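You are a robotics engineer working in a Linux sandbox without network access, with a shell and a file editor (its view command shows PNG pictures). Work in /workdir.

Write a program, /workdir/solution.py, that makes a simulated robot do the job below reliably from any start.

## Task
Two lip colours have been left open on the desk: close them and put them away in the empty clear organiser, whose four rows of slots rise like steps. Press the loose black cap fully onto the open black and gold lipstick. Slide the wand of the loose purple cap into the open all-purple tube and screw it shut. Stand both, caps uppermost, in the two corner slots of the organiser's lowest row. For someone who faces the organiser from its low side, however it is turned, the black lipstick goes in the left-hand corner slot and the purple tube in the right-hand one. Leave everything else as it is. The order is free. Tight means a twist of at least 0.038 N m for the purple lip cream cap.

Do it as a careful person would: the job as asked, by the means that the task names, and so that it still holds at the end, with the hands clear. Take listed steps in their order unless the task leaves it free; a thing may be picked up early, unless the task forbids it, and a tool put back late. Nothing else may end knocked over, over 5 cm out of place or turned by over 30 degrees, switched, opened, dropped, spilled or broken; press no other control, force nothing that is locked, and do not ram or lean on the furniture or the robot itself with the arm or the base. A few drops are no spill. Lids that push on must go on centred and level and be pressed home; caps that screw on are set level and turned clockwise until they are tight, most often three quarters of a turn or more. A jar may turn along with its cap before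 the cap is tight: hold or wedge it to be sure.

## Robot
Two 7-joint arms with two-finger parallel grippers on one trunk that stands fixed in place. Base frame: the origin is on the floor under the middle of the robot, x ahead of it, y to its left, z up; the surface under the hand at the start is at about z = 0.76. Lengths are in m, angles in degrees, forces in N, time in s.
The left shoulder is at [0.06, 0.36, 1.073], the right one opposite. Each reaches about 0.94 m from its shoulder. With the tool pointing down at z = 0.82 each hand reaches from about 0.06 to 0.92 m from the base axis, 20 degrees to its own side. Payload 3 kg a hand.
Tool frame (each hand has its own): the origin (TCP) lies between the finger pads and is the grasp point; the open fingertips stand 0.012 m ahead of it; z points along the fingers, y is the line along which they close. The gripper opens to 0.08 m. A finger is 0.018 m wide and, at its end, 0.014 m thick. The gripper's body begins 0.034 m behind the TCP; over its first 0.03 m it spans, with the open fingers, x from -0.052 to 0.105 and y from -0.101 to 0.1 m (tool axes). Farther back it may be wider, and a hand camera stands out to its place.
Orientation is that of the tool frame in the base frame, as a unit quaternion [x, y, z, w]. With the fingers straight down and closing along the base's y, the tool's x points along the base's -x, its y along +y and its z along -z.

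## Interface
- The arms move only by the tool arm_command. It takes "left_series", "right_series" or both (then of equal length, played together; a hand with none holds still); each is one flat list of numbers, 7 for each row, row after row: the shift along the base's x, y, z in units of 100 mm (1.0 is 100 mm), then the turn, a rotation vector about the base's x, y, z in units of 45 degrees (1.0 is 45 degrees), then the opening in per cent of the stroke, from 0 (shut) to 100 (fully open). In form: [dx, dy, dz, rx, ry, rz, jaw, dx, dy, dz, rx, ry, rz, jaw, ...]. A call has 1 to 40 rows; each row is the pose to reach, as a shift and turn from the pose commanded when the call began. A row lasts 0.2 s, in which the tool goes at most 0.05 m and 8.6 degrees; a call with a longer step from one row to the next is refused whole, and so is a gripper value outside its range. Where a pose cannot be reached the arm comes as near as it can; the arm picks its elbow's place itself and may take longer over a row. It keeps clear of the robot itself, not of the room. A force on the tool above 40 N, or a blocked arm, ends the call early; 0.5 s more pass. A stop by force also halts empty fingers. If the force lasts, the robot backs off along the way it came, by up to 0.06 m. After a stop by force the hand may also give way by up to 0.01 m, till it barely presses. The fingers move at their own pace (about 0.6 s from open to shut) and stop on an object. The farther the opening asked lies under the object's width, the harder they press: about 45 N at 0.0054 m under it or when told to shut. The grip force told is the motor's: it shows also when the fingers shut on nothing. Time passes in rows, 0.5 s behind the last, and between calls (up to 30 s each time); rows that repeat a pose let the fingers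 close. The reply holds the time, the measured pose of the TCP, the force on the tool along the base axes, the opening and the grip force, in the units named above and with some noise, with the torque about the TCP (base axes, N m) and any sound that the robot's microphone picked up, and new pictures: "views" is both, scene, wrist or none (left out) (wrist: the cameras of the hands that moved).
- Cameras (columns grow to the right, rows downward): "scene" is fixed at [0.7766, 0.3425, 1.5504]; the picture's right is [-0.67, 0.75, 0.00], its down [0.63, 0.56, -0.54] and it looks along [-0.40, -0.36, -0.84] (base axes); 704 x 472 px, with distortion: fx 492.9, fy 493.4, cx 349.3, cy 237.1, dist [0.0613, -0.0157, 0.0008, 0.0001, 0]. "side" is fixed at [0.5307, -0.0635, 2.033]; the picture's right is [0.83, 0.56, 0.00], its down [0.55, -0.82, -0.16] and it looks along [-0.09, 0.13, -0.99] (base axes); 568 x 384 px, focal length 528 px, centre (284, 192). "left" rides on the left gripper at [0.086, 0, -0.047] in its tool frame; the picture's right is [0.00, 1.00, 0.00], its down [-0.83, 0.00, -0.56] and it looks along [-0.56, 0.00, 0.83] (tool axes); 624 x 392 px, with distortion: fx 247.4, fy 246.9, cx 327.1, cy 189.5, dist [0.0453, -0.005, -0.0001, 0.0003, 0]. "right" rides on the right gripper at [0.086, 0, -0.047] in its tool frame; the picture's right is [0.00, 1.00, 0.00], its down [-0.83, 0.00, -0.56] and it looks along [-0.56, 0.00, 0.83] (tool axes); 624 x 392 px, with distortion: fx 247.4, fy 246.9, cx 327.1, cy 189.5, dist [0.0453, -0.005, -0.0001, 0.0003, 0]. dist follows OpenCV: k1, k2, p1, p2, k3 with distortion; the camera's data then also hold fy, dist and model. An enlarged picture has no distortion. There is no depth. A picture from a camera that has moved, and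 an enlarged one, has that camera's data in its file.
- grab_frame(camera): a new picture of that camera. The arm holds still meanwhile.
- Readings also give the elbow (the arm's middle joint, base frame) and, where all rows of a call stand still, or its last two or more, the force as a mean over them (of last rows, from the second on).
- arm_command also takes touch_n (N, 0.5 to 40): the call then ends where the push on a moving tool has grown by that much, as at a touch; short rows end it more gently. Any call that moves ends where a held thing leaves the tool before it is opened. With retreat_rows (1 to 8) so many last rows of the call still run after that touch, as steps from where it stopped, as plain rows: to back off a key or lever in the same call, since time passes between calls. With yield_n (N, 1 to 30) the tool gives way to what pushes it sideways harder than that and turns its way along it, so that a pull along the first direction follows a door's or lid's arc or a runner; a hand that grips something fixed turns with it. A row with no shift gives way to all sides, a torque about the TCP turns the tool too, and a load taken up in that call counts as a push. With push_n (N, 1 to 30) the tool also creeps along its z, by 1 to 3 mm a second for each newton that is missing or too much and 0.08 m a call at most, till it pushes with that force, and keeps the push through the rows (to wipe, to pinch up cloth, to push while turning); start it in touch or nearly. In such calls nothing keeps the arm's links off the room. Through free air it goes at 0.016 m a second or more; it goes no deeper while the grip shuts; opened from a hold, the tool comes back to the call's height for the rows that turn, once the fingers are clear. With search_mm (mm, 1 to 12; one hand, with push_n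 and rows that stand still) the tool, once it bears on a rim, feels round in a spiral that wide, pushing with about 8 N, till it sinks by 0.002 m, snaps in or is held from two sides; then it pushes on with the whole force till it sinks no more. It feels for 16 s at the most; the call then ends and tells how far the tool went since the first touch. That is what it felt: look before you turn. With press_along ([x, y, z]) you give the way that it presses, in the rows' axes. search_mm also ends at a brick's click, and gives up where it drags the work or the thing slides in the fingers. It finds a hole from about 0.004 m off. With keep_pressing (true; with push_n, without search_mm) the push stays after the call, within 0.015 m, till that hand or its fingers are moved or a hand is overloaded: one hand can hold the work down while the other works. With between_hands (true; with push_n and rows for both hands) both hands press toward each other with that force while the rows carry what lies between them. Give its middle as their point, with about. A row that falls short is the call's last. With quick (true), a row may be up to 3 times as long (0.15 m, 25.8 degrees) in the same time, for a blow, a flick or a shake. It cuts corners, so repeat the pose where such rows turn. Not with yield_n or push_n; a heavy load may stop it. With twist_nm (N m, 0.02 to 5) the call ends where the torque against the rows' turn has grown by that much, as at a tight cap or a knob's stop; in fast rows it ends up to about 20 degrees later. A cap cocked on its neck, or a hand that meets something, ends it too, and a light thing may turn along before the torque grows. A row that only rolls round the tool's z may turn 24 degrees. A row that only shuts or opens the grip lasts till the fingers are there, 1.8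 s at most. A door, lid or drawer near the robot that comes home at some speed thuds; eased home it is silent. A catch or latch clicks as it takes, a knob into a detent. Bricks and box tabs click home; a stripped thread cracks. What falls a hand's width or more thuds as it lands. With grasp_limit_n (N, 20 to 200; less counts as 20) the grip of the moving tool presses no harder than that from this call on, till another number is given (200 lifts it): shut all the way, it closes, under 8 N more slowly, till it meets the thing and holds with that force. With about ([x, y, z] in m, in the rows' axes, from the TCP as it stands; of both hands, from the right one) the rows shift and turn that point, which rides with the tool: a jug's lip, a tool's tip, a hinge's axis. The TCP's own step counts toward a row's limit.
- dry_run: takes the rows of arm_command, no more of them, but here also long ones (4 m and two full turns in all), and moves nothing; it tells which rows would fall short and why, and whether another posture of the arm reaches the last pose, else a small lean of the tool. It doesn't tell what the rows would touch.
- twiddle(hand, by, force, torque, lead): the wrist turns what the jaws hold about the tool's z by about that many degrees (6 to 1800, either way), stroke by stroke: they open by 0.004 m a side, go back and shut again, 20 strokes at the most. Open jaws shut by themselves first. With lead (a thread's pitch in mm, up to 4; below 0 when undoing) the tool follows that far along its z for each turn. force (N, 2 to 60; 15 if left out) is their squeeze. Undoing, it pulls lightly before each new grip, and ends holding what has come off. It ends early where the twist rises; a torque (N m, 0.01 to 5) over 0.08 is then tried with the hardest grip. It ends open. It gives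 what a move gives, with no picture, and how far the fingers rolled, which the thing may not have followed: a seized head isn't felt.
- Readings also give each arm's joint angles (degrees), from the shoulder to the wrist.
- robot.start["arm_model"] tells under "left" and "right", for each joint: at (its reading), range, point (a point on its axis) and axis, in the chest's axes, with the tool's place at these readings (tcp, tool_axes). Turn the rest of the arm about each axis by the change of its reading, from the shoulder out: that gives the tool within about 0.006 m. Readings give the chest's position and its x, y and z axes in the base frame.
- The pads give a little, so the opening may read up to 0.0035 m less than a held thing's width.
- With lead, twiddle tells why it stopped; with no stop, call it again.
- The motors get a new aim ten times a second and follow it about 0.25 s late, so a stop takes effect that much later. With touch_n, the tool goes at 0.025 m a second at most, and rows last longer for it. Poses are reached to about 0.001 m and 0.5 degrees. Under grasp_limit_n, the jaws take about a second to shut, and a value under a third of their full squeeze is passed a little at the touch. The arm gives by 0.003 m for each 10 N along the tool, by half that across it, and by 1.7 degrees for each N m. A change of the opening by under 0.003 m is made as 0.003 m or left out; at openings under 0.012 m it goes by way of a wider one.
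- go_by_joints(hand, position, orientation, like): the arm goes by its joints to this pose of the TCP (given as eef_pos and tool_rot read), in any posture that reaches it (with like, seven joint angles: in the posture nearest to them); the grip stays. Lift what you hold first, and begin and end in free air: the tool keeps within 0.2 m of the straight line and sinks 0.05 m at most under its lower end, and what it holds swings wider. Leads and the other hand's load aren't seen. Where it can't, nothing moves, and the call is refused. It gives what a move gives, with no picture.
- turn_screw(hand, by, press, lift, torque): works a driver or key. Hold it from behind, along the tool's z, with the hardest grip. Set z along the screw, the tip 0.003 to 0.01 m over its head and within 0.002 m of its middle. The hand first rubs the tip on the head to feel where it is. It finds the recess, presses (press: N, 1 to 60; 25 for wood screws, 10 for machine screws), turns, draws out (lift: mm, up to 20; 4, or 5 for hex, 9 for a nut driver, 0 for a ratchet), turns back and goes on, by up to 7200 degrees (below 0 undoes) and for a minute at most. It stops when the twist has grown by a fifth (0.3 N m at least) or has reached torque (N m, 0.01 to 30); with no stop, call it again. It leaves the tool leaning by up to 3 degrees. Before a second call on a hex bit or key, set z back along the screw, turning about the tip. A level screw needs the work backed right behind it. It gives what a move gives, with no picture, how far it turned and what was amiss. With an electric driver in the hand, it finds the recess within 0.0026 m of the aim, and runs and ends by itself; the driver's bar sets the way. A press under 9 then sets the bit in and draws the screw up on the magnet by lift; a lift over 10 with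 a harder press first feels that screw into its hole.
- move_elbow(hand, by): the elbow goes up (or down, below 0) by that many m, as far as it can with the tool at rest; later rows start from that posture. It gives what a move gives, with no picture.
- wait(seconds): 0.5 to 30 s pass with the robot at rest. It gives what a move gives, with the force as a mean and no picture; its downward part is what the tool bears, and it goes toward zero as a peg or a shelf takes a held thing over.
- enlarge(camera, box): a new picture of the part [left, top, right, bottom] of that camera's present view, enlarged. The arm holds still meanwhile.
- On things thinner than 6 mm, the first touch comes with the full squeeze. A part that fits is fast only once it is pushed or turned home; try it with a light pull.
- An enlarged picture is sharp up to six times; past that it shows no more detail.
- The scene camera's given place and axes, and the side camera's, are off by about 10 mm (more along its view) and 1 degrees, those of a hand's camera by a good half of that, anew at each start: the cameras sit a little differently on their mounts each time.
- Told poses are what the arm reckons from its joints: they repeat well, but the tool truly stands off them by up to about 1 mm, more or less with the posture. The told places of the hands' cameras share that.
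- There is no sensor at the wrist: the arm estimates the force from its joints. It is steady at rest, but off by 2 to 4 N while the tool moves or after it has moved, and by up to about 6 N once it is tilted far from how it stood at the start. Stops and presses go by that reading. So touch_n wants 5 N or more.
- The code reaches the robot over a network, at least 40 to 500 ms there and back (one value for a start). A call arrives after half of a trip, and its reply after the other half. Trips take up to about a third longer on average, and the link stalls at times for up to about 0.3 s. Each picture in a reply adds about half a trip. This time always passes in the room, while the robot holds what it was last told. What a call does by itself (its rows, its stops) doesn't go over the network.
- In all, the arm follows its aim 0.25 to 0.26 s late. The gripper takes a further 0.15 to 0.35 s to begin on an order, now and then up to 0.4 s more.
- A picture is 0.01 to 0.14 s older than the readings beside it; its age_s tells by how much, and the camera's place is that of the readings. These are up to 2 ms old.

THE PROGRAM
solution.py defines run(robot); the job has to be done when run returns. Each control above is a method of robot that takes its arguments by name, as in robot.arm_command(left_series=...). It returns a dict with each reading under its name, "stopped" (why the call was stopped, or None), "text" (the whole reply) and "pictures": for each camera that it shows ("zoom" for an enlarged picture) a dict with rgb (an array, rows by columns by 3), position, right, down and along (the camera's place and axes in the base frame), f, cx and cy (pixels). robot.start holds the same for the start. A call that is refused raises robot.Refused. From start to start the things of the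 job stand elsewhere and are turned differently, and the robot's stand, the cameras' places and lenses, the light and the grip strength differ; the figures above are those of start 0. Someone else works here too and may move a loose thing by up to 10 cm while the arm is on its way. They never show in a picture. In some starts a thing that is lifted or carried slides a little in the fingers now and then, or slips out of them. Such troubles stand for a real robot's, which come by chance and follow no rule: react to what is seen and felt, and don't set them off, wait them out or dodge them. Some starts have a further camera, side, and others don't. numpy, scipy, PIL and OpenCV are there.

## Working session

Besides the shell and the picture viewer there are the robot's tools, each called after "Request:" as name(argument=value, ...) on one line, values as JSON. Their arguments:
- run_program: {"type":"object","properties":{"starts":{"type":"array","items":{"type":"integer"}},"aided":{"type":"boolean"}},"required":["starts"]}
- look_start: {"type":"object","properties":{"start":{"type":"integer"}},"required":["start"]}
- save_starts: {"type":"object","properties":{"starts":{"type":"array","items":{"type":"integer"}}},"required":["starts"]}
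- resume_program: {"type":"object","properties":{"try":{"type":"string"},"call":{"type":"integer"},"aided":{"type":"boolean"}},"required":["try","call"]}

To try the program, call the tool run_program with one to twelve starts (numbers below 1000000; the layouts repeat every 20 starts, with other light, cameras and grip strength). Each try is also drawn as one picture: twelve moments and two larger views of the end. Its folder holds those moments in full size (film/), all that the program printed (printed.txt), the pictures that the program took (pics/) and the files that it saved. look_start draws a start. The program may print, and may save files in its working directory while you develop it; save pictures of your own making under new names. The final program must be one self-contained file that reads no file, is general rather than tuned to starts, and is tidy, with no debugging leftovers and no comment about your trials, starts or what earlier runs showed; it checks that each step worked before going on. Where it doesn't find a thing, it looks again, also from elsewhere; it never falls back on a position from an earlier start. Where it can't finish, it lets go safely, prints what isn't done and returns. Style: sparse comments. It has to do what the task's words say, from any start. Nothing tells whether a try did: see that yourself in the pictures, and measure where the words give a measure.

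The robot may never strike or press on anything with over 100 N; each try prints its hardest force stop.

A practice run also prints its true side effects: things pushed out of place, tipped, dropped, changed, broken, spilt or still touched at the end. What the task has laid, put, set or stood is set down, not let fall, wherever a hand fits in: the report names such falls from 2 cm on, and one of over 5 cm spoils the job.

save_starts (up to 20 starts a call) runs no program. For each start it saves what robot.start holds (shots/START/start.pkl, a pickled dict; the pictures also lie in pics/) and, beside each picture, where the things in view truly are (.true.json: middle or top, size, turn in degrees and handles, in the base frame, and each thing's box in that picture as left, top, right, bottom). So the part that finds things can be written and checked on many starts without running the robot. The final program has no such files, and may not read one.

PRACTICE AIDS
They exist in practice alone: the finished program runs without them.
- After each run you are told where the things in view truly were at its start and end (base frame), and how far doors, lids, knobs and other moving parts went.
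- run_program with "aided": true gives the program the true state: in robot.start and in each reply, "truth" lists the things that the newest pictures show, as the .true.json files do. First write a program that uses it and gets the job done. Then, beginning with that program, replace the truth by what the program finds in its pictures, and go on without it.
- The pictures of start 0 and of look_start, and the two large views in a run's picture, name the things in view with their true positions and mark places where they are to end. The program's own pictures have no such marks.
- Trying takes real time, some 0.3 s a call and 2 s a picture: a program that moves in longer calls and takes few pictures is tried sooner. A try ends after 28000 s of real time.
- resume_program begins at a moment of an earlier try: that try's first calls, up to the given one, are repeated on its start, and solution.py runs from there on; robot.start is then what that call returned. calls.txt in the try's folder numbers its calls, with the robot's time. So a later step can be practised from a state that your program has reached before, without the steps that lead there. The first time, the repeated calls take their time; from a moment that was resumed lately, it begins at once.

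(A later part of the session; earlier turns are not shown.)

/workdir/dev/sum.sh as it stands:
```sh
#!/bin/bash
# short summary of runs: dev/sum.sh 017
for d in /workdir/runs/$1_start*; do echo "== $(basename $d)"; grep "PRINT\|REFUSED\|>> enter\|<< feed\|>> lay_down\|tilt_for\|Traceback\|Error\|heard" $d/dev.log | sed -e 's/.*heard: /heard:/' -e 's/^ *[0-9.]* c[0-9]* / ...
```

```bash
cd /workdir && dev/sum.sh 021; grep -B7 "PRINT.*slipped" runs/021_start6/dev.log | sed -e 's/F[lr] \[[^]]*\]//g' | cut -c1-170; grep "keep" runs/021_start6/dev.log | cut -c1-100; awk '/>> put_away purple/,/PRINT/' runs/021_start6/dev.log | head -32 | sed -e 's/Fr \[[^]]*\]//g' | cut -c1-170
```

```text
== 021_start11
E F heard:snap T F T E F E F T << tilt_for 0 F T PRINT Both are closed and stand in their slots. 

== 021_start6
E F heard:snap T F T heard:thud stopped in row 4 (left hand): the held thing left the tool; the commanded pose is now the measured one PRINT purple lip cream: the purple cap slipped out of the left hand >> lay_down left T PRINT purple lip cream: the purple cap had to be moved to a free place first heard:thud stopped (right hand): the held thing left the tool; the commanded pose is now the measured one PRINT purple lip cream: the open tube slipped out of the right hand E F E F T << tilt_for 0 T PRINT purple lip cream: the purple lip cream met a wall of the slot F T PRINT Both are closed and stand in their slots. 

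 151.1 c133    . 2 l [480.9 330.  949.1] g 0.016   j7 3.2 move<travel<park<make_way<grasp
 155.6 c134    . 12 r [384.8 -69.4 921.5] g 0.036   j7 95.4 move<travel<grasp<present
 157.3 c135    . 5 r [385.2 -70.3 841.2] g 0.036   j7 101.7 move<travel<grasp<present
 157.3 c136   truth purple lip cream cap ([0.479, 0.329, 0.911], -95.0, 1)
 157.3 c136 look 23 r refresh
 157.3 c136   best open tube p[399.4 -69.3 768.2] a[1.0, -0.002, -0.003] q0.79/0.94 others 0.75 0.75
 159.1 c137    . 4 r [406.8 -69.1 800.1] g 0.036   j7 102.1 move<grasp<present heard: thud stopped in row 4 (left hand): the held thing left the tool; the commanded pose 
 159.1 c137 PRINT purple lip cream: the purple cap slipped out of the left hand
--
 290.8 c234    . 2 r [421.5 -70.3 776.1] g 0.0156   j7 -40.3 grip<grasp<present
 290.8 c234   keep right open tube p[-23.1  -0.   -4.3] a[0.865, 0.0, 0.502] q1.00/0.00
 291.7 c235    . 1 l [480.2 354.  950.6] g 0.016   j7 1.2 move<travel<park<make_way<present
 292.8 c236    . 2 l [480.3 354.5 949.4] g 0.016   j7 1.2 move<travel<park<make_way<present
 294.3 c237    . 4 r [421.2 -70.  922.9] g 0.0156   j7 -80.4 move<travel<present
 295.5 c238    . 2 r [421.5 -69.5 962.7] g 0.0156   j7 -94.8 move<travel<present
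 297.4 c239    . go_by_joints r [ 442.1 -110.   934.3] g 0.0   j7 -61.8 swing<travel<present heard: thud stopped (right hand): the held thing left the tool; the commanded
 297.4 c239 PRINT purple lip cream: the open tube slipped out of the right hand
  46.2 c41   keep left black cap p[ 0.5 -0.  36.7] a[-0.001, -0.0, -1.0] q1.00/0.00
  50.1 c46   keep left black cap p[ 0.1 -0.  36.7] a[0.003, 0.0, -1.0] q1.00/0.00
  75.7 c72   keep left closed lipstick p[ 0.  -0.  57.5] a[0.003, 0.0, -1.0] q1.00/0.00
  80.5 c76   keep left closed lipstick p[ 0.1 -0.  57.7] a[0.002, 0.0, -1.0] q1.00/0.00
 120.0 c112   keep right purple cap p[-6.2 -0.   4.9] a[0.867, 0.0, 0.498] q1.00/0.00
 128.4 c118   keep right purple cap p[-6.8 -0.   5.4] a[0.865, 0.0, 0.503] q1.00/0.00
 142.5 c128   keep left purple cap p[ 0.4 -0.  31.3] a[-0.004, 0.0, -1.0] q1.00/0.00
 196.9 c166   keep left purple cap p[-17.2  -0.    5.4] a[1.0, 0.0, -0.0] q1.00/0.00
 243.2 c203   keep right purple cap p[-6.4 -0.   5.9] a[0.865, 0.0, 0.501] q1.00/0.00
 249.5 c207   keep right purple cap p[-11.9  -0.    8.7] a[0.851, 0.0, 0.525] q1.00/0.00
 264.1 c217   keep left purple cap p[ 0.   0.  31.1] a[-0.001, -0.0, -1.0] q1.00/0.00
 290.8 c234   keep right open tube p[-23.1  -0.   -4.3] a[0.865, 0.0, 0.502] q1.00/0.00
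 323.3 c257   keep right open tube p[-23.1  -0.   -4. ] a[0.864, 0.0, 0.503] q1.00/0.00
 328.5 c261   keep right open tube p[-23.3  -0.   -4.1] a[0.851, 0.0, 0.525] q1.00/0.00
 332.5 c264   keep left purple cap p[-1.8 -0.  32.3] a[-0.001, 0.0, -1.0] q1.00/0.00
 367.2 c300   keep right closed tube p[-22.4   0.   -4.1] a[0.866, -0.0, 0.501] q1.00/0.00
 436.0 c316   keep left closed tube p[-0.4 -0.  88.2] a[0.001, 0.0, -1.0] q1.00/0.00
 450.0 c324   keep left closed tube p[-2.  -0.  91.2] a[0.054, 0.0, -0.999] q1.00/0.00
 452.0 c327   keep left closed tube p[-2.5 -0.  91.8] a[0.071, 0.0, -0.997] q1.00/0.00
 453.9 c330   keep left closed tube p[-2.7 -0.  92.2] a[0.069, 0.0, -0.998] q1.00/0.00
 473.8 c351   keep left closed tube p[-2.7 -0.  92.3] a[0.067, 0.0, -0.998] q1.00/0.00
 440.5 c319 >> put_away purple lip cream
 444.7 c320    . 17 r [ 480.5 -393.   949.9] g 0.0364 Fl [1.5, 4.3, 0.5]  j7 -4.4 move<travel<park<make_way<put_away
 445.8 c321    . 2 r [ 479.7 -392.4  949.9] g 0.0364 Fl [2.2, 3.9, 1.2]  j7 -3.6 move<travel<park<make_way<put_away
 448.7 c322    . 11 l [603.4 -31.5 944. ] g 0.016 Fl [-0.6, 0.2, 1.6]  j7 34.9 move<travel<put_away
 450.0 c323    . 3 l [602.5 -32.7 897.8] g 0.016 Fl [-0.4, 0.9, 1.8]  j7 35.2 move<travel<put_away
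 450.0 c324   truth purple lip cream ([0.601, -0.033, 0.847], -155.0, 0)
 450.0 c324   truth purple lip cream cap ([0.601, -0.033, 0.868], 110.0, 0)
 450.0 c324 look 56 l check_load
 450.0 c324   best closed tube p[604.6 -33.2 806.6] a[-0.054, 0.007, 0.999] q0.74/0.73 others 0.49 0.54
 450.0 c324   keep left closed tube p[-2.  -0.  91.2] a[0.054, 0.0, -0.999] q1.00/0.00
 450.0 c325 look 57 l refresh
 450.0 c325   best organiser p[639.1  29.9 760. ] a[1.0, 0.003, 0.0] q1.00/0.96 others 0.94 0.84 0.54 0.96 0.84 0.52 0.94 0.84 0.93
 452.0 c326    . 2 l [604.6 -32.6 900. ] g 0.016 Fl [-0.2, -0.8, 1.8]  j7 33.7 move<settle<put_away
 452.0 c327   truth purple lip cream ([0.6, -0.033, 0.849], -155.0, 3)
 452.0 c327   truth purple lip cream cap ([0.602, -0.033, 0.871], 110.0, 3)
 452.0 c327 look 58 l check_load
 452.0 c327   best closed tube p[602.1 -33.1 808.2] a[-0.016, 0.007, 1.0] q0.76/0.82 others 0.62 0.62
 452.0 c327   keep left closed tube p[-2.5 -0.  91.8] a[0.071, 0.0, -0.997] q1.00/0.00
 452.0 c328 look 59 l refresh
 452.0 c328   best organiser p[641.   30.2 760.2] a[1.0, 0.001, 0.0] q1.00/0.94 others 0.94 0.84 0.53 0.93 0.53 0.48 0.94 0.84 0.94
 453.9 c329    . 2 l [606.8 -32.5 901.4] g 0.016 Fl [-0.7, -1.5, 0.7]  j7 33.2 move<settle<put_away
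 453.9 c330   truth purple lip cream ([0.602, -0.033, 0.851], -155.0, 4)
 453.9 c330   truth purple lip cream cap ([0.603, -0.033, 0.872], 110.0, 4)
 453.9 c330 look 60 l check_load
 453.9 c330   best closed tube p[602.7 -33.  809.3] a[0.004, 0.006, 1.0] q0.72/0.80 others 0.57 0.54 0.47
 453.9 c330   keep left closed tube p[-2.7 -0.  92.2] a[0.069, 0.0, -0.998] q1.00/0.00
 453.9 c331 look 61 l refresh
 453.9 c331   best organiser p[639.   30.1 759.7] a[1.0, 0.003, 0.0] q1.00/0.95 others 0.93 0.85 0.52 0.95 0.48 0.53 0.93 0.85 0.93
 455.9 c332    . 2 l [606.4 -32.1 901. ] g 0.016 Fl [1.3, 0.4, 2.1]  j7 33.2 move<settle<put_away
 457.0 c333    . 2 l [604.9 -32.6 900.7] g 0.016 Fl [0.6, -1.5, 1.9]  j7 33.3 move<settle<put_away
 458.1 c334    . 2 l [604.9 -32.6 892.8] g 0.016 Fl [-0.3, 1.0, 1.6]  j7 33.2 move<creep<put_away
 459.0 c335    . 1 l [605.7 -33.1 890.6] g 0.016 Fl [-0.4, 0.6, 2.7]  j7 33.2 feed<put_away
```

```bash
cd /workdir; ls; wc -l src/*.py solution.py; cat src/a_vision.py
```

```text
dev
pics
runs
shots
solution.py
src
src_v1
start0
   506 src/a_vision.py
   294 src/b_robot.py
   490 src/c_job.py
  1366 solution.py
  2656 total
"""Close the black lipstick and the purple lip cream and stand them in the organiser's front corners.

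Everything is located with the hand cameras, by fitting outline models to enlarged pictures.
Lengths are in m, except in the shape tables, which are in mm.
"""
import re
from collections import Counter, namedtuple
from contextlib import suppress
from copy import copy

import cv2
import numpy as np
from scipy.linalg import block_diag
from scipy.spatial.transform import Rotation

UP = np.array([0.0, 0.0, 1.0])
DESK = 0.76
RANDOM = np.random.default_rng(0)


class Setback(Exception):
    """A step did not work; the job is taken up again from what is then seen."""


class OutOfReach(Setback):
    """An arm cannot get to a pose."""


# ---------------------------------------------------------------- geometry

def dot(a, b):
    return (a * b).sum(-1, keepdims=True)


def length(v):
    return np.linalg.norm(v, axis=-1)


def unit(v):
    v = np.asarray(v, float)
    return v / (length(v)[..., None] + 1e-12)


def across(v, axis):
    return v - dot(v, axis) * axis


def ramp(x, zero, one):
    return np.clip((x - zero) / (one - zero), 0, 1)


def turn(axis, degrees):
    return Rotation.from_rotvec(unit(axis) * degrees, degrees=True).as_matrix()


def rotvec(R):
    return Rotation.from_matrix(R).as_rotvec(degrees=True)


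def frame(z, x):
    z = unit(z)
    x = unit(across(x, z))
    return np.column_stack([x, np.cross(z, x), z])


def headings(step):
    angle = np.radians(np.arange(0, 360, step))
    return np.column_stack([np.cos(angle), np.sin(angle), 0 * angle])


def lattice(*ranges):
    return np.stack(np.meshgrid(*ranges, indexing='ij'), -1).reshape(-1, len(ranges))


# ---------------------------------------------------------------- shapes

class Round:
    """A turned part: pieces (from, to, radius, fillet, fillet, colour) and rings (height, radius, colour).

    A fillet of None marks an end that shows no edge. Grips: the heights for taking it from the side and the top.
    """
    bright = False

    def __init__(self, name, grips, pieces, rings=()):
        self.name, self.pieces = name, pieces
        self.side_grip, self.top_grip = np.array(grips) / 1000
        self.low = min(piece[0] for piece in pieces) / 1000
        self.top = max(piece[1] for piece in pieces) / 1000
        self.radius, self.middle, self.hue = pieces[0][2] / 1000, pieces[0][1] / 2000, pieces[0][5]
        rows, colours = [], []
        for k, (h0, h1, r, f0, f1, colour) in enumerate(pieces):
            heights = np.linspace(h0 + (f0 or 0) + 0.6, h1 - (f1 or 0) - 0.6, int((h1 - h0) / 5) + 4)
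            rows += [(h, r, 0, 0, t, k) for h in heights for t in (-1, 1)]
            for end, h, f in ((-1, h0, f0), (1, h1, f1)):
                if f is not None:
                    rows += [(h - end * f, r - f, f, end, t, k) for t in np.linspace(-0.85, 0.85, 9)]
            colours.append(colour)
        for h, r, colour in rings:
            rows += [(h, r, 0, 2, t, len(colours)) for t in np.linspace(-1, 1, 12, endpoint=False)]
            colours.append(colour)
        rows = np.array(rows).T
        self.h, self.r, self.fillet = rows[:3, :, None] / 1000
        self.end, self.t = rows[3:5, :, None]
        self.colour = np.array(colours)[rows[5].astype(int)]
        self.thickness = self.r + self.fillet
        # Each side and end counts the same within a colour, and each colour the same within the shape.
        group = rows[5] * 4 + rows[3]
        self.weight = (self.colour != '') / (group == group[:, None]).sum(1)
        kind = np.where(rows[3] == 2, self.hue, self.colour)
        self.weight /= (kind == kind[:, None]) @ self.weight + 1e-9
        self.weight /= self.weight.sum()

    def outline(self, p, a, eye):
        """Points of the edges as seen from eye, with their outward normals."""
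        p, a = p[..., None, :], a[..., None, :]
        out = across(eye - p, a)
        graze = np.arccos(np.minimum(self.thickness / (length(out)[..., None] + 1e-9), 1))
        end_on = (dot(eye - p, a) - self.h) * self.end > 0
        angle = np.where(end_on, np.pi - self.t * (np.pi - graze), self.t * graze)
        angle = np.where(self.end == 2, self.t * np.pi, angle)
        radial = np.cos(angle) * unit(out) + np.sin(angle) * np.cross(a, unit(out))
        X = p + self.h * a + self.r * radial
        N = unit(np.cross(np.where(self.end == 0, a, np.cross(a, radial)), X - eye))
        N *= np.sign(dot(N, radial + a * self.end * (self.end % 2)))
        return X + self.fillet * N, N

    def hides(self, p, a, X, eye):
        ray = unit(eye - X)
        h, rise = (X - p) @ a, ray @ a + 1e-9
        off, ray = across(X - p, a), across(ray, a)
        pace = length(ray) ** 2 + 1e-9
        nearest = -dot(off, ray)[:, 0] / pace
        miss = length(off) ** 2 - nearest ** 2 * pace
        hidden = np.zeros(len(X), bool)
        for h0, h1, r, f0, f1, _ in self.pieces:
            cut = 0.15 + 0.3 * max(f0 or 0, f1 or 0)
            half = np.sqrt(np.maximum(((r - cut) / 1000) ** 2 - miss, 0) / pace)
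            ends = (np.array([[h0 + cut], [h1 - cut]]) / 1000 - h) / rise
            hidden |= np.maximum(nearest - half, ends.min(0)).clip(0) < np.minimum(nearest + half, ends.max(0))
        return hidden

    def balls(self, p, a):
        return np.array([[*(p + a * h / 1000), r / 1000]
                         for h0, h1, r, *_ in self.pieces for h in np.linspace(h0, h1, 6)])


class Wires:
    """Straight edges, or bright lines, in the axes (a, UP x a, UP)."""
    middle = 0.0

    def __init__(self, name, segments, count, bright):
        start, end = np.array(segments, float).transpose(1, 0, 2) / 1000
        self.name, self.bright = name, bright
        self.points = np.linspace(start, end, count, axis=1).reshape(-1, 3)
        self.along = np.repeat(unit(end - start), count, 0)

    def outline(self, p, a, eye):
        axes = np.array([a, np.cross(UP, a), UP])
        X = p + self.points @ axes
        return X, unit(np.cross(self.along @ axes, X - eye))

    def hides(self, p, a, X, eye):
        return np.zeros(len(X), bool)

    def balls(self, p, a):
        return np.c_[self.outline(p, a, UP)[0], np.full(len(self.points), 0.004)]


def pad_edges(gap):
    half = gap * 500
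    edges = [((7.75, 2, 10.42), (7.75, 7.5, 10.42)), ((-8.5, 2, -5.7), (-8.5, 7.5, -5.7)),
             ((8.75, 9.41, 9), (8.75, 9.48, -4)), ((6, 8.03, -6), (-7, 8.02, -6))]
    return Wires('pads', [[(x, s * (half + y), z) for x, y, z in edge] for edge in edges for s in (-1, 1)], 8, False)


def organiser_lines():
    """Tops of the walls; the axis points from the low side to the high side."""
    walls = list(zip((-50, -25, 0, 25, 50), (27, 37, 47, 57, 63)))
    columns = (-75.2, -50, -25, 0, 25, 50, 75.2)
    lines = [[(x, y + 6, z), (x, y + 19, z)] for x, z in walls for y in columns[:-1]]
    for (x, z0), (_, z1) in zip(walls, walls[1:]):
        lines += [[(x + d, y, z0 + (z1 - z0) * d / 25 - 0.4) for d in (6, 19)] for y in columns]
    return Wires('organiser', lines, 3, True)


ORGANISER = organiser_lines()
SLOT_PITCH, SLOT_FLOOR, SLOT_WALL = 0.025, 0.003, 0.034

# corner: +1 is the left of someone facing the low side; seat: height of the cap's rim when shut.
Product = namedtuple('Product', 'name corner seat screws cap body whole')
BLACK = Product(
    'black lipstick', 1, 0.021, False,
    Round('black cap', (7, 37), [(0, 48, 9.92, 0.6, 2.5, 'black')], [(48, 5.04, 'gold')]),
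    Round('open lipstick', (5, 42), [(0, 21, 9.92, 1.0, 0.4, 'black'), (27, 52.4, 7.34, None, 0.3, 'gold'),
                                     (21, 27, 8.06, None, None, 'gold')]),
    Round('closed lipstick', (26, 58), [(0, 69, 9.92, 1.0, 2.5, 'black')], [(69, 5.04, 'gold')]))
PURPLE = Product(
    'purple lip cream', -1, 0.0652, True,
    Round('purple cap', (3, 31), [(0, 34, 8.45, 0.1, 1.4, 'purple'), (-35, 0, 1.24, None, None, ''),
                                  (-44.5, -38, 1.63, None, None, 'pink'), (-47.2, -44.5, 0.5, None, None, '')]),
    Round('open tube', (22, 57), [(0, 64.8, 8.4, 2.4, 1.2, 'purple'), (64.8, 73.4, 4.55, None, 0.3, 'beige')],
          [(73.4, 2, '')]),
    Round('closed tube', (40, 88), [(0, 99.2, 8.42, 2.4, 1.4, 'purple')]))


class Thing:
    """A shape with its foot at p and its axis along a.

    It can slide and turn in the plane with normal n (anywhere if n is zero), and tip out of it by play degrees.
    """

    def __init__(self, shape, p, a, n=UP, play=0.2):
        self.shape, self.p, self.a, self.n, self.play = shape, np.array(p, float), unit(a), n, play
        self.give, self.colour, self.support = 0.0004, 1.0, 0.0

    def at(self, height):
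        return self.p + self.a * height

    @property
    def centre(self):
        return self.at(self.shape.middle)

    @property
    def stands(self):
        return self.a[2] > 0.7

    @property
    def quality(self):
        return self.colour * self.support

    def balls(self):
        return self.shape.balls(self.p, self.a)

    def moved(self, p, R):
        return Thing(self.shape, p + R @ self.p, R @ self.a, R @ self.n, self.play)

    def slack(self):
        normal = np.outer(self.n, self.n)
        plane = np.eye(3) - normal
        return block_diag(0.005 ** 2 * plane + self.give ** 2 * normal,
                          np.radians(self.play) ** 2 * plane + np.radians(8) ** 2 * normal)

    def nudge(self, step):
        centre = self.centre + step[:3]
        self.a = Rotation.from_rotvec(step[3:]).apply(self.a)
        self.p = centre - self.a * self.shape.middle


# ---------------------------------------------------------------- vision

class View:
    """An undistorted picture, scaled so that the desk is white, with its camera's place and axes."""

    def __init__(self, picture, white, centre, axes, screens):
        self.rgb = cv2.GaussianBlur(picture['rgb'].astype(np.float32) / np.float32(white), (0, 0), 0.8)
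        self.f, self.middle = picture['f'], np.array([picture['cx'], picture['cy']])
        self.centre, self.axes, self.screens, self.blockers = centre, axes, screens, []
        self.doubt = np.diag([0.0003] * 3 + [0.001] * 3) ** 2
        r, g, b = self.rgb.transpose(2, 0, 1)
        self.grey, light = (r + g + b) / 3, self.rgb.max(2)
        red, blue = ((c - g) * 100 / (r + g + b + 0.3) for c in (r, b))
        self.maps = {
            'black': ramp(light, 0.55, 0.33),
            'gold': ramp(blue, -3, -7) * ramp(red, 1, 3),
            'purple': ramp(blue, 2.5, 5) * ramp(red, 8, 5) * ramp(red, -3, -1) * ramp(light, 0.15, 0.3),
            'pink': ramp(red, 6, 10),
            'beige': ramp(red - blue, 1.2, 2.6) * ramp(red, 7, 5),
            'plain': ramp(np.hypot(red, blue), 4, 2.5) * ramp(light, 0.4, 0.55)}

    def slack(self):
        return self.doubt

    def nudge(self, step):
        self.centre = self.centre + step[:3]
        self.axes = Rotation.from_rotvec(step[3:]).as_matrix() @ self.axes

    def pixel(self, X):
        d = (X - self.centre) @ self.axes
        return self.middle + self.f * d[..., :2] / np.maximum(d[..., 2:], 1e-3)

    def pixel_size(self, X):
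        return np.abs((X - self.centre) @ self.axes[:, 2]) / self.f

    def sample(self, image, X):
        uv = self.pixel(X).astype(np.float32).reshape(-1, X.shape[-2], 2)
        values = cv2.remap(image, uv, None, cv2.INTER_LINEAR, borderMode=cv2.BORDER_REPLICATE)
        return values.reshape(X.shape[:-1] + image.shape[2:])

    def sees(self, X, beyond=0.0):
        """Which points are in the picture and neither behind a hand nor, by this share of the way, in front of one."""
        uv = self.pixel(X)
        seen = ((uv > 3) & (uv < np.array(self.grey.shape[::-1]) - 4)).all(1)
        for p, R, boxes in self.screens:
            ends = (boxes[:, :, None] - (X - p) @ R) / ((self.centre - X) @ R + 1e-9)
            seen &= (ends.min(1).max(-1).clip(-beyond) > ends.max(1).min(-1).clip(max=0.8)).all(0)
        return seen

    def ground(self, height, spacing, near=None, within=1.0):
        """Visible points of a level plane, over the part of the desk that the arms reach."""
        X = lattice(np.arange(0.25, 0.9, spacing), np.arange(-0.6, 0.6, spacing), [height])
        if near is not None:
            X = X[length((X - near)[:, :2]) < within]
        return X[self.sees(X)]

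    def patches(self, colour, height, near, within):
        """Points of a level plane that show more of a colour than their surroundings."""
        X, image = self.ground(height, 0.004, near, within), self.maps[colour]
        if len(X) == 0:
            return X
        width = int(0.06 * self.f / (self.centre[2] - DESK))
        return RANDOM.permutation(X[self.sample(image - cv2.blur(image, (width, width)), X[:, None])[:, 0] > 0.25])[:600]

    def lines(self, size):
        """Thin lines that are brighter than their surroundings; size is that of a pixel."""
        fine, coarse = (cv2.GaussianBlur(self.grey, (0, 0), max(w / size, k)) for w, k in ((0.0004, 0.3), (0.0016, 1.6)))
        return ramp((fine - coarse) / (coarse + 0.1), 0.005, 0.03) * self.maps['plain']

    def edges(self, shape, X, N, reach):
        """How far along N the nearest good edge, or bright line, lies from each point, and its strength."""
        size, bright = self.pixel_size(X)[:, None], shape.bright
        width = max(round(0.0011 / size.mean()), 1) if bright else 1
        n = int(np.clip(reach / size.mean(), 3, 60)) + 2
        k = np.arange(-n - width, n + width + 1)
        path = X[:, None] + (k * size)[..., None] * N[:, None]
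        aside = unit(np.cross(N, X - self.centre)) * (0.0015 if bright else 2 * size)
        profile = sum(self.sample(self.rgb, path + j * aside[:, None]) for j in (-1, 0, 1)) / 3
        before, here, after = profile[:, :-2 * width], profile[:, width:-width], profile[:, 2 * width:]
        gain = (2 * here - before - after).mean(-1).clip(0) if bright else length(after - before)
        k = k[width + 1:-width - 1]
        peak = (gain[:, 1:-1] >= gain[:, 2:]) & (gain[:, 1:-1] >= gain[:, :-2])
        merit = peak * np.sqrt(gain[:, 1:-1]) * np.exp(-(k / n) ** 2)
        if isinstance(shape, Round):
            merit *= 0.2 + self.contrast(shape, path.swapaxes(0, 1)[2:-2], N, 0.001).T.clip(0)
        best = merit.argmax(1)
        left, top, right = (gain[np.arange(len(X)), best + j] for j in range(3))
        shift = k[best] + np.clip(0.5 * (right - left) / (2 * top - left - right + 1e-6), -0.5, 0.5)
        return shift * size[:, 0], top * peak.any(1)

    def contrast(self, shape, X, N, margin):
        """For each outline point: the shape's colour just inside, less that just outside."""
        inner, outer = X - N * np.minimum(margin, shape.thickness), X + N * margin
        score = np.zeros(X.shape[:-1])
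        for colour in set(shape.colour) - {''}:
            own, image = shape.colour == colour, self.maps[colour]
            score[..., own] = self.sample(image, inner[..., own, :]) - self.sample(image, outer[..., own, :])
        return score


def visible(view, thing, things):
    X, N = thing.shape.outline(thing.p, thing.a, view.centre)
    seen = view.sees(X) & view.sees(X + 0.0015 * N, 0.08)
    for other in things + view.blockers:
        seen &= ~other.shape.hides(other.p, other.a, X, view.centre)
    if isinstance(thing.shape, Round):
        seen &= (thing.shape.end[:, 0] != 2) | (unit(view.centre - X) @ thing.a > 0.25)
    return X, N, seen


def colour_match(views, thing, things):
    """How well the colours change across a thing's outline, from 0 to 1; its main colour must be among them."""
    shape, score, share = thing.shape, 0.0, 0.0
    for view in views:
        X, N, seen = visible(view, thing, things)
        score += view.contrast(shape, X, N, 0.0015) * shape.weight * seen
        share += shape.weight * (seen + 0.4 * ~view.sees(X))
    main = shape.colour == shape.hue
    return score.sum() / max(share.sum(), 0.25) * ramp(score[main].sum() / (share[main].sum() + 1e-6), 0.05, 0.3)


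def fit(views, things, reach=0.002):
    """Move things and cameras, within their slack, until the outlines lie on edges; gives the slack left."""
    parts = views + things
    prior = np.linalg.inv(block_diag(*[part.slack() for part in parts]))
    moved = np.zeros(6 * len(parts))
    for span in np.geomspace(reach, 0.0005, 8):
        H, g = prior.copy(), -prior @ moved
        for j, thing in enumerate(things, len(views)):
            hits = []
            for i, view in enumerate(views):
                X, N, seen = visible(view, thing, things)
                error, strength = view.edges(thing.shape, X, N, span)
                size = view.pixel_size(X)
                noise = 0.0001 + 0.3 * size + 0.0002 * thing.shape.bright
                weight = seen * ramp(strength, 0.01, 0.07) / (1 + (error / np.maximum(span * (0.3 + 200 * span), size)) ** 2) ** 2
                J = np.zeros((len(X), len(moved)))
                J[:, 6 * i:6 * i + 6] = -np.c_[N, np.cross(X - view.centre, N)]
                J[:, 6 * j:6 * j + 6] = np.c_[N, np.cross(X - thing.centre, N)]
                H += J.T @ (J * (weight / noise ** 2)[:, None])
                g += J.T @ (error * weight / noise ** 2)
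                hits += list(((np.abs(error) < 2 * noise) * ramp(strength, 0.02, 0.05))[seen])
            thing.support = np.sum(hits) / max(len(hits), 0.25 * len(X))
        step = np.linalg.solve(H, g)
        moved += step
        for part, share in zip(parts, step.reshape(-1, 6)):
            part.nudge(share)
    for thing in things:
        if isinstance(thing.shape, Round):
            thing.colour = colour_match(views, thing, things)
    return np.linalg.inv(H)


def distinct(score, centres, axes, count, apart):
    """Indices of the best guesses that differ from each other."""
    score, chosen = score.copy(), []
    while len(chosen) < count and score.max() > 0:
        chosen.append(score.argmax())
        score[(length(centres - centres[chosen[-1]]) < apart) & (axes @ axes[chosen[-1]] > 0.7)] = 0
    return chosen


def wander(centres, axes, shift, twist, n, play):
    """Guesses shifted and turned, in the ways that a thing on the plane with normal n can."""
    twist = twist - across(twist, n) * (1 - play / 8)
    return centres + across(shift, n), unit(axes + np.cross(twist, axes))


def search(view, shape, centres, axes, n=UP, count=2, play=0.2):
    """From many guesses, climb to the places where the shape's colours fit best."""
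    def score(centres, axes, margin):
        X, N = shape.outline(centres - axes * shape.middle, axes, view.centre)
        margin = max(margin, 1.2 * view.pixel_size(centres).mean())
        return view.contrast(shape, X, N, margin) @ (shape.weight + even) / 2

    if not len(centres):
        return []
    even = (shape.colour != '') / np.sum(shape.colour != '')
    kept = distinct(score(centres, axes, 0.003), centres, axes, 3 * count + 2, 0.008)
    if not kept:
        return []
    centres, axes, rows = centres[kept], axes[kept], np.arange(len(kept))
    for spread in (0.003, 0.002, 0.0015, 0.001, 0.0006, 0.0004):
        shift, twist = RANDOM.normal(0, spread, (2, len(kept), 50, 3)) * (np.arange(50) > 0)[:, None]
        centres, axes = wander(centres[:, None], axes[:, None], shift, twist / 0.03, n, play)
        scores = score(centres, axes, 0.0006 + spread)
        best = scores.argmax(1)
        centres, axes, scores = centres[rows, best], axes[rows, best], scores[rows, best]
    things = []
    for i in distinct(scores, centres, axes, count, 0.012):
        things.append(Thing(shape, centres[i] - axes[i] * shape.middle, axes[i], n, play))
        things[-1].colour = scores[i]
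    return things


def search_around(view, thing, shift, degrees):
    """The best colour fits near where a thing is thought to be."""
    step = RANDOM.uniform(-1, 1, (2, 1500, 3)) * RANDOM.uniform(0, 1, (1500, 1)) ** 0.5
    centres, axes = wander(thing.centre, thing.a, step[0] * shift, step[1] * np.radians(degrees), thing.n, thing.play)
    return search(view, thing.shape, centres, axes, thing.n, 2, thing.play)


def search_desk(view, shape, count, near=None, within=1.0):
    """The best colour fits of a shape that stands or lies on the desk."""
    found = []
    for height, axes in ((shape.middle, UP[None]), (shape.radius, headings(15)))[shape.low < 0:]:
        X = view.patches(shape.hue, DESK + height, near, within)
        found += search(view, shape, np.repeat(X, len(axes), 0), np.tile(axes, (len(X), 1)), UP, count)
    return found


def search_aloft(view, shape, near):
    """The best colour fits of a shape that something props up, at any angle, in line with a point."""
    X = np.repeat(view.patches(shape.hue, near[2], near, 0.03), 150, 0)
    X += (view.centre - X) * RANDOM.uniform(DESK + 0.015 - X[:, 2:], DESK + 0.08 - X[:, 2:]) / (view.centre[2] - near[2])
    return search(view, shape, X[:30000], unit(RANDOM.normal(size=X.shape))[:30000], np.zeros(3), 8, 8)


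def best_fit(views, guesses, reach=0.002):
    """Of several guesses, each a list of things, the one that best explains the pictures after a fit."""
    for things in guesses:
        fit([copy(view) for view in views], things, reach)
    return max(guesses, key=lambda things: sum(thing.quality for thing in things))


def best_of(view, guesses):
    return best_fit([view], [[thing] for thing in guesses])[0] if guesses else None


def jittered(things, count):
    """The things as they are, and ever more shifted and turned within their planes."""
    guesses = [[copy(thing) for thing in things] for _ in range(count)]
    for spread, guess in zip(np.linspace(0, 1, count), guesses):
        for thing in guess:
            thing.nudge(spread * np.r_[across(RANDOM.normal(0, 0.002, 3), thing.n), thing.n * RANDOM.normal(0, 0.035)])
    return guesses


def organiser_spots(view, count):
    """Places where faint bright lines crowd."""
    X = view.ground(DESK + 0.04, 0.01)
    size = (view.centre[2] - DESK - 0.04) / view.f
    patch = lattice(np.arange(-0.04, 0.041, 0.02), np.arange(-0.04, 0.041, 0.02), [0])
    crowd = view.sample(cv2.blur(view.lines(size), (int(0.025 / size),) * 2), X[:, None] + patch)
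    score = np.minimum(crowd, 0.15).mean(1) * view.sample(view.maps['plain'], X[:, None] + patch).mean(1) ** 2
    return [X[i] - UP * 0.04 for i in distinct(score, X, np.tile(UP, (len(X), 1)), count, 0.09)]


def search_organiser(view, spot):
    """The organiser's best fit within 5 cm of a spot, however it is turned."""
    size = view.pixel_size(spot + UP * 0.04)
    lines = cv2.GaussianBlur(view.lines(size), (0, 0), 0.0008 / size)
    steps = np.arange(-0.05, 0.051, 0.002)
    places, axes = spot + lattice(steps, steps, [0]), headings(2.5)
    scores = np.array([view.sample(lines, places[:, None] + ORGANISER.outline(0, a, UP)[0][1::3]).mean(1) for a in axes])
    places = places[scores.argmax(1)]
    guesses = [Thing(ORGANISER, places[i], axes[i], play=0.001) for i in distinct(scores.max(1), places, axes, 4, 0.01)]
    return best_of(view, guesses)
```

```bash
cd /workdir; cat src/b_robot.py
```

```text
# ---------------------------------------------------------------- robot

CAMERA_AT = np.array([0.086, 0.0, -0.0475])
CAMERA_AXES = np.array([[0.0, -0.8269, -0.5623], [1.0, 0.0, 0.0], [0.0, -0.5623, 0.8269]])
AJAR, WIDE = 0.036, 0.08


def tool_down(yaw=0.0, lean=0.0):
    """Fingers down and camera toward the robot; a positive lean points the fingers toward the camera's side."""
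    return turn(UP, yaw) @ turn([0, 1, 0], lean) @ np.diag([-1.0, 1.0, -1.0])


def hand_boxes(gap):
    """Fingers, body, wrist and camera as boxes in the tool frame."""
    finger = np.array([[(-9, 0.5, -6), (9, 14, 12)], [(-10, 8, -20), (10, 22, -2)], [(-11, 14, -34), (11, 32, -14)]])
    finger = finger + [0, gap * 500, 0]
    body = [[(-30, -102, -100), (30, 102, -34)], [(-52, -17, -87), (-28, 17, -51)],
            [(-45, -45, -250), (45, 45, -100)], [(30, -15, -70), (105, 15, -36)]]
    return np.concatenate([finger, np.sort(finger * [1, -1, 1], 1), body]) / 1000


def clearance(p, R, things):
    """The least distance between a hand at this pose and the things."""
    balls = np.concatenate([thing.balls() for thing in things] + [[[0, 0, 0, 0]]])
    local, boxes = (balls[:, :3] - p) @ R, hand_boxes(AJAR)[:, :, None]
    return (length(np.maximum(boxes[:, 0] - local, local - boxes[:, 1]).clip(0)) - balls[:, 3]).min()


class Arm:
    """The kinematics of one arm."""

    def __init__(self, start, name):
        model, chest = start['arm_model'][name], np.array(start['chest position'])
        self.q0, self.limits = np.array(model['at']), np.array(model['range'])
        self.points, self.axes = np.array(model['point']) + chest, unit(model['axis'])
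        self.p0, self.R0 = np.array(model['tcp']) + chest, Rotation.from_matrix(np.transpose(model['tool_axes'])).as_matrix()

    def forward(self, q):
        turns = Rotation.from_rotvec(self.axes * (q - self.q0)[:, None], degrees=True).as_matrix()
        R, t, points, axes = np.eye(3), np.zeros(3), [], []
        for Q, point, axis in zip(turns, self.points, self.axes):
            points.append(R @ point + t)
            axes.append(R @ axis)
            t, R = t + R @ (point - Q @ point), R @ Q
        return R @ self.p0 + t, R @ self.R0, np.array(points), np.array(axes)

    def solve(self, p, R, like):
        """Joint angles for a pose, and the degrees left to the nearest limit (below 0 if out of reach)."""
        q, (low, high) = np.array(like, float), self.limits.T
        for k in range(30):
            p1, R1, points, axes = self.forward(q)
            J = np.vstack([np.cross(axes, p1 - points).T, 0.3 * axes.T])
            error = np.r_[p - p1, 0.3 * np.radians(rotvec(R @ R1.T))]
            inverse = J.T @ np.linalg.inv(J @ J.T + 1e-4 * np.eye(6))
            ease = -0.3 * ((2 * q - low - high) / (high - low)) ** 5 * (k < 22)
            step = inverse @ error + (np.eye(7) - inverse @ J) @ ease
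            q = np.clip(q + np.degrees(step) * min(1.0, 0.3 / (np.abs(step).max() + 1e-9)), low, high)
        return q, np.minimum(q - low, high - q).min() if length(error) < 0.001 else -1.0

    def posture(self, p, R):
        """Of the postures for a pose, the one farthest from the joints' limits."""
        return max((self.solve(p, R, [10, 20, 10, 120, 0, 80, roll]) for roll in (-160, -45, 70)), key=lambda s: s[1])

    def reaches(self, p, R):
        spare = 0.015 * unit(across(p - self.points[0], UP))
        return all(self.posture(p + spare - back * R[:, 2], R)[1] > 5 for back in (0, 0.06))

    def follows(self, q, path):
        for p, R in path:
            q, room = self.solve(p, R, q)
            if room < 8:
                return False
        return True


class Hand:
    """One gripper with its camera; load is what it holds, in the tool frame."""

    def __init__(self, rig, name, side):
        start = rig.robot.start
        self.rig, self.name, self.side = rig, name, side
        self.arm, self.lens = Arm(start, name), start['pictures'][name]
        self.mount, self.mount_axes, self.white = CAMERA_AT, CAMERA_AXES, None
        self.load, self.opening = None, WIDE
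        self.read(start)

    def read(self, reply):
        self.p, self.q, self.force = (np.array(reply[f'{self.name}_{key}']) for key in ('eef_pos', 'joint angles', 'force'))
        self.R = Rotation.from_quat(reply[f'{self.name}_tool_rot']).as_matrix()
        self.gap = reply[f'{self.name}_finger_gap']

    @property
    def held(self):
        return self.load and self.load.moved(self.p, self.R)

    def holds(self, shape):
        return self.load is not None and self.load.shape is shape

    def keep(self, thing):
        """Note where a thing sits between the pads."""
        load = thing.moved(-self.R.T @ self.p, self.R.T)
        self.load = Thing(thing.shape, load.p * [1, 0, 1], load.a * [1, 0, 1], np.array([0.0, 1.0, 0.0]), 0.4)

    def is_at(self, p, R, within=0.003):
        return length(self.p - p) < within and length(rotvec(R @ self.R.T)) < 2

    def shift(self, by, twist=(0, 0, 0), speed=0.2, hold=0, **options):
        rows = min(int(max(length(by) / speed, length(np.array(twist)) / 40) / 0.2) + 1, 40 - hold)
        share = np.minimum(np.arange(1, rows + hold + 1) / rows, 1)
        series = np.c_[np.outer(share, by) * 10, np.outer(share, twist) / 45, np.full(len(share), self.opening / WIDE * 100)]
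        reply = self.rig.call('arm_command', **{f'{self.name}_series': series.ravel().tolist()}, **options)
        if reply['stopped']:
            raise Setback(f'the {self.name} hand was stopped: {reply["stopped"]}')

    def move(self, p, R=None, **options):
        self.shift(p - self.p, (0, 0, 0) if R is None else rotvec(R @ self.R.T), **options)

    def settle(self, p, R):
        """Come to rest at a nearby pose, as exactly as the joints' friction allows."""
        for _ in range(2):
            self.move(p, R, speed=0.05, hold=1)
            if self.is_at(p, R, 0.0009):
                return

    def creep(self, p, R=None):
        self.move(p, R, speed=0.02, touch_n=8)

    def feed(self, way, distance, step, limit, gauge=None, line=None, lead=0.0):
        """Go straight in small steps; tells whether the gauging hand came to feel the limiting force.

        With a point on a line, the load's axis is steered onto that line at the height lead.
        """
        gauge, start, trim, asked, rest, bears = gauge or self, self.p, np.zeros(3), 0.0, None, False
        while not bears and (self.p - start) @ way < distance and asked < distance + 0.02:
            before = trim
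            if line is not None:
                trim = np.clip(trim + 0.4 * across(line - self.held.at(lead), way), -0.0015, 0.0015)
            self.shift(way * step + trim - before)
            asked += step
            rest = gauge.force if rest is None else rest
            bears = abs((gauge.force - rest) @ way) > limit
        strain = asked - (self.p - start) @ way
        if strain > 0.002:
            self.shift(way * (0.001 - strain), speed=0.02)
        return bears

    def open(self, opening=AJAR):
        self.load = None
        if opening != self.opening:
            self.opening = opening
            self.shift(np.zeros(3), hold=1)

    def grip(self, thing):
        self.opening = 0.0
        self.shift(np.zeros(3), hold=1)
        if abs(self.gap - 2 * thing.shape.radius) > 0.0035:
            raise Setback(f'the {self.name} hand missed the {thing.shape.name}')
        self.keep(thing)

    def back_off(self, distance=0.06):
        way = self.held.a if self.load else -self.R[:, 2]
        self.shift(distance * (way if way @ self.R[:, 2] < 0 else UP), speed=0.06)

    def hang(self, R):
        """How far below the TCP the hand and its load reach."""
        lowest = (hand_boxes(WIDE) * R[2]).min(1).sum(1).min()
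        if self.load:
            balls = self.load.moved(np.zeros(3), R).balls()
            lowest = min(lowest, (balls[:, 2] - balls[:, 3]).min())
        return -lowest

    def crossing(self, p, R):
        """How far the hand, at this pose, reaches past the middle toward the other arm."""
        return max(-self.side * x[1] for x in (p, p - 0.2 * R[:, 2]))

    def travel(self, p, R):
        """Go up, across and down to a pose in free air."""
        if self.is_at(p, R):
            return
        shares = np.linspace(0, 1, 7)
        turns = Rotation.from_rotvec(np.outer(shares, rotvec(R @ self.R.T)), degrees=True).as_matrix() @ self.R
        height = self.rig.skyline() + 0.015 + max(map(self.hang, turns))
        here, there = (np.r_[x[:2], max(x[2], height)] for x in (self.p, p))
        if here[2] > self.p[2] + 0.002:
            self.move(here)
        if self.arm.follows(self.q, [*zip(here + np.outer(shares, there - here), turns), (p + 0.04 * R[:, 2], R)]):
            self.move(there, R)
        if not self.is_at(there, R, 0.01):
            self.move(self.p + UP * 0.04)
            self.swing(there + UP * 0.04, R)
        self.move(p, R, speed=0.12, hold=1)
        if not self.is_at(p, R):
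            raise OutOfReach(f'the {self.name} arm did not get where it should')

    def swing(self, p, R):
        """Go by the joints in short hops that keep clear of the desk, its back and the other arm."""
        goal = self.arm.posture(p, R)[0]
        limit, hops = max(self.crossing(self.p, self.R), self.crossing(p, R), 0), []
        for q in np.linspace(self.q, goal, int(np.abs(goal - self.q).max() / 50) + 2)[1:-1]:
            x, Q = self.arm.forward(q)[:2]
            x = np.array([np.clip(x[0], 0.35, 0.7), x[1] + self.side * max(self.crossing(x, Q) - limit, 0),
                          max(x[2], self.rig.skyline() + 0.06 + self.hang(Q))])
            q = self.arm.solve(x, Q, q)[0]
            hops.append((*self.arm.forward(q)[:2], q))
        for x, Q, q in hops + [(p, R, goal)]:
            with suppress(OutOfReach):
                self.rig.call('go_by_joints', hand=self.name, position=x.tolist(), like=q.tolist(),
                              orientation=Rotation.from_matrix(Q).as_quat().tolist())
        if not self.is_at(p, R, 0.01):
            raise OutOfReach(f'the {self.name} arm found no way')

    def park(self, out=0.33):
        self.travel(np.array([0.48, max(out, 0.33, self.side * self.p[1]) * self.side, 0.95]), tool_down())

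    def picture(self, balls=None, margin=0.008):
        """An undistorted picture of the whole view, or enlarged to show these balls."""
        size = np.array(self.lens['rgb'].shape[1::-1])
        middle, half = size / 2, size / 2
        if balls is not None:
            d = ((balls[:, :3] - self.p) @ self.R - self.mount) @ self.mount_axes
            depth, extent = np.maximum(d[:, 2:], 0.03), balls[:, 3:] + margin
            low, high = (self.lens['f'] * (d[:, :2] + s * extent) / depth for s in (-1, 1))
            low, high = low.min(0), high.max(0)
            half = size * np.clip(((high - low) / size).max() * 0.53, 1 / 12, 0.5)
            middle = np.clip((low + high) * 0.51 + [self.lens['cx'], self.lens['cy']], half, size - half)
        box = np.r_[middle - half, middle + half].round().astype(int).tolist()
        picture = self.rig.call('enlarge', camera=self.name, box=box)['pictures']['zoom']
        axes = np.column_stack([picture[key] for key in ('right', 'down', 'along')])
        self.R = Rotation.from_matrix(axes @ CAMERA_AXES.T).as_matrix()
        return picture

    def look(self, balls=None, margin=0.008):
        picture = self.picture(balls, margin)
        screens = [(hand.p, hand.R, hand_boxes(hand.gap)[:-1 if hand is self else None]) for hand in self.rig.hands]
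        return View(picture, self.white, self.p + self.R @ self.mount, self.R @ self.mount_axes, screens)

    def calibrate(self):
        """Over the desk: take its colour as white, and find how the camera sits from where it sees the pads."""
        self.white = np.median(self.picture()['rgb'].reshape(-1, 3), 0)
        doubt = np.diag([0.006] * 3 + [0.008] * 3) ** 2
        for opening in (0.02, 0.06):
            self.open(opening)
            view = View(self.picture(np.array([[*self.p, 0.025]])), self.white, self.mount, self.mount_axes, [])
            pads = Thing(pad_edges(self.gap), [0, 0, 0], [1, 0, 0])
            view.doubt, pads.slack = doubt, lambda: 1e-14 * np.eye(6)
            if opening == 0.02:
                X, N = pads.shape.outline(pads.p, pads.a, self.mount)
                N *= 0.0015 * np.sign(dot(N, X - np.sign(X) * [0, self.gap / 2 + 0.005, 0] - [0, 0, 0.003]))
                steps = np.arange(-0.02, 0.0201, 0.0015)
                shifts, grey = lattice(steps, steps, steps[::2])[:, None], view.grey.clip(0, 0.8)
                score = (view.sample(grey, X + N - shifts) - view.sample(grey, X - N - shifts)).mean(1)
                view.centre = self.mount + shifts[score.argmax(), 0]
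            doubt = fit([view], [pads], 0.0015)[:6, :6]
            self.mount, self.mount_axes = view.centre, view.axes
        self.open(WIDE)


class Rig:
    """Both hands, and what is known to be on the desk."""

    def __init__(self, robot):
        self.robot, self.known, self.heard = robot, {}, ''
        self.hands = self.left, self.right = Hand(self, 'left', 1), Hand(self, 'right', -1)

    def call(self, control, **arguments):
        try:
            reply = getattr(self.robot, control)(**arguments)
        except self.robot.Refused as refusal:
            raise OutOfReach(f'{control} was refused: {refusal}') from None
        self.heard += ''.join(re.findall(r'heard:.*', reply['text']))
        if 'left_eef_pos' in reply:
            for hand in self.hands:
                hand.read(reply)
            for hand in self.hands:
                if hand.load and hand.gap < hand.load.shape.radius:
                    name, hand.load = hand.load.shape.name, None
                    raise Setback(f'the {name} slipped out of the {hand.name} hand')
        return reply

    def besides(self, shape):
        return [thing for thing in self.known.values() if thing.shape is not shape]

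    def forget(self, *shapes):
        for shape in shapes:
            self.known.pop(shape, None)

    def skyline(self):
        return max([DESK + 0.065] + [thing.balls()[:, 2].max() for thing in self.known.values()])

    def make_way(self, hand, p, R):
        """Park the other hand, the farther out the more this one reaches across."""
        (self.right if hand is self.left else self.left).park(0.36 + hand.crossing(p, R))
```

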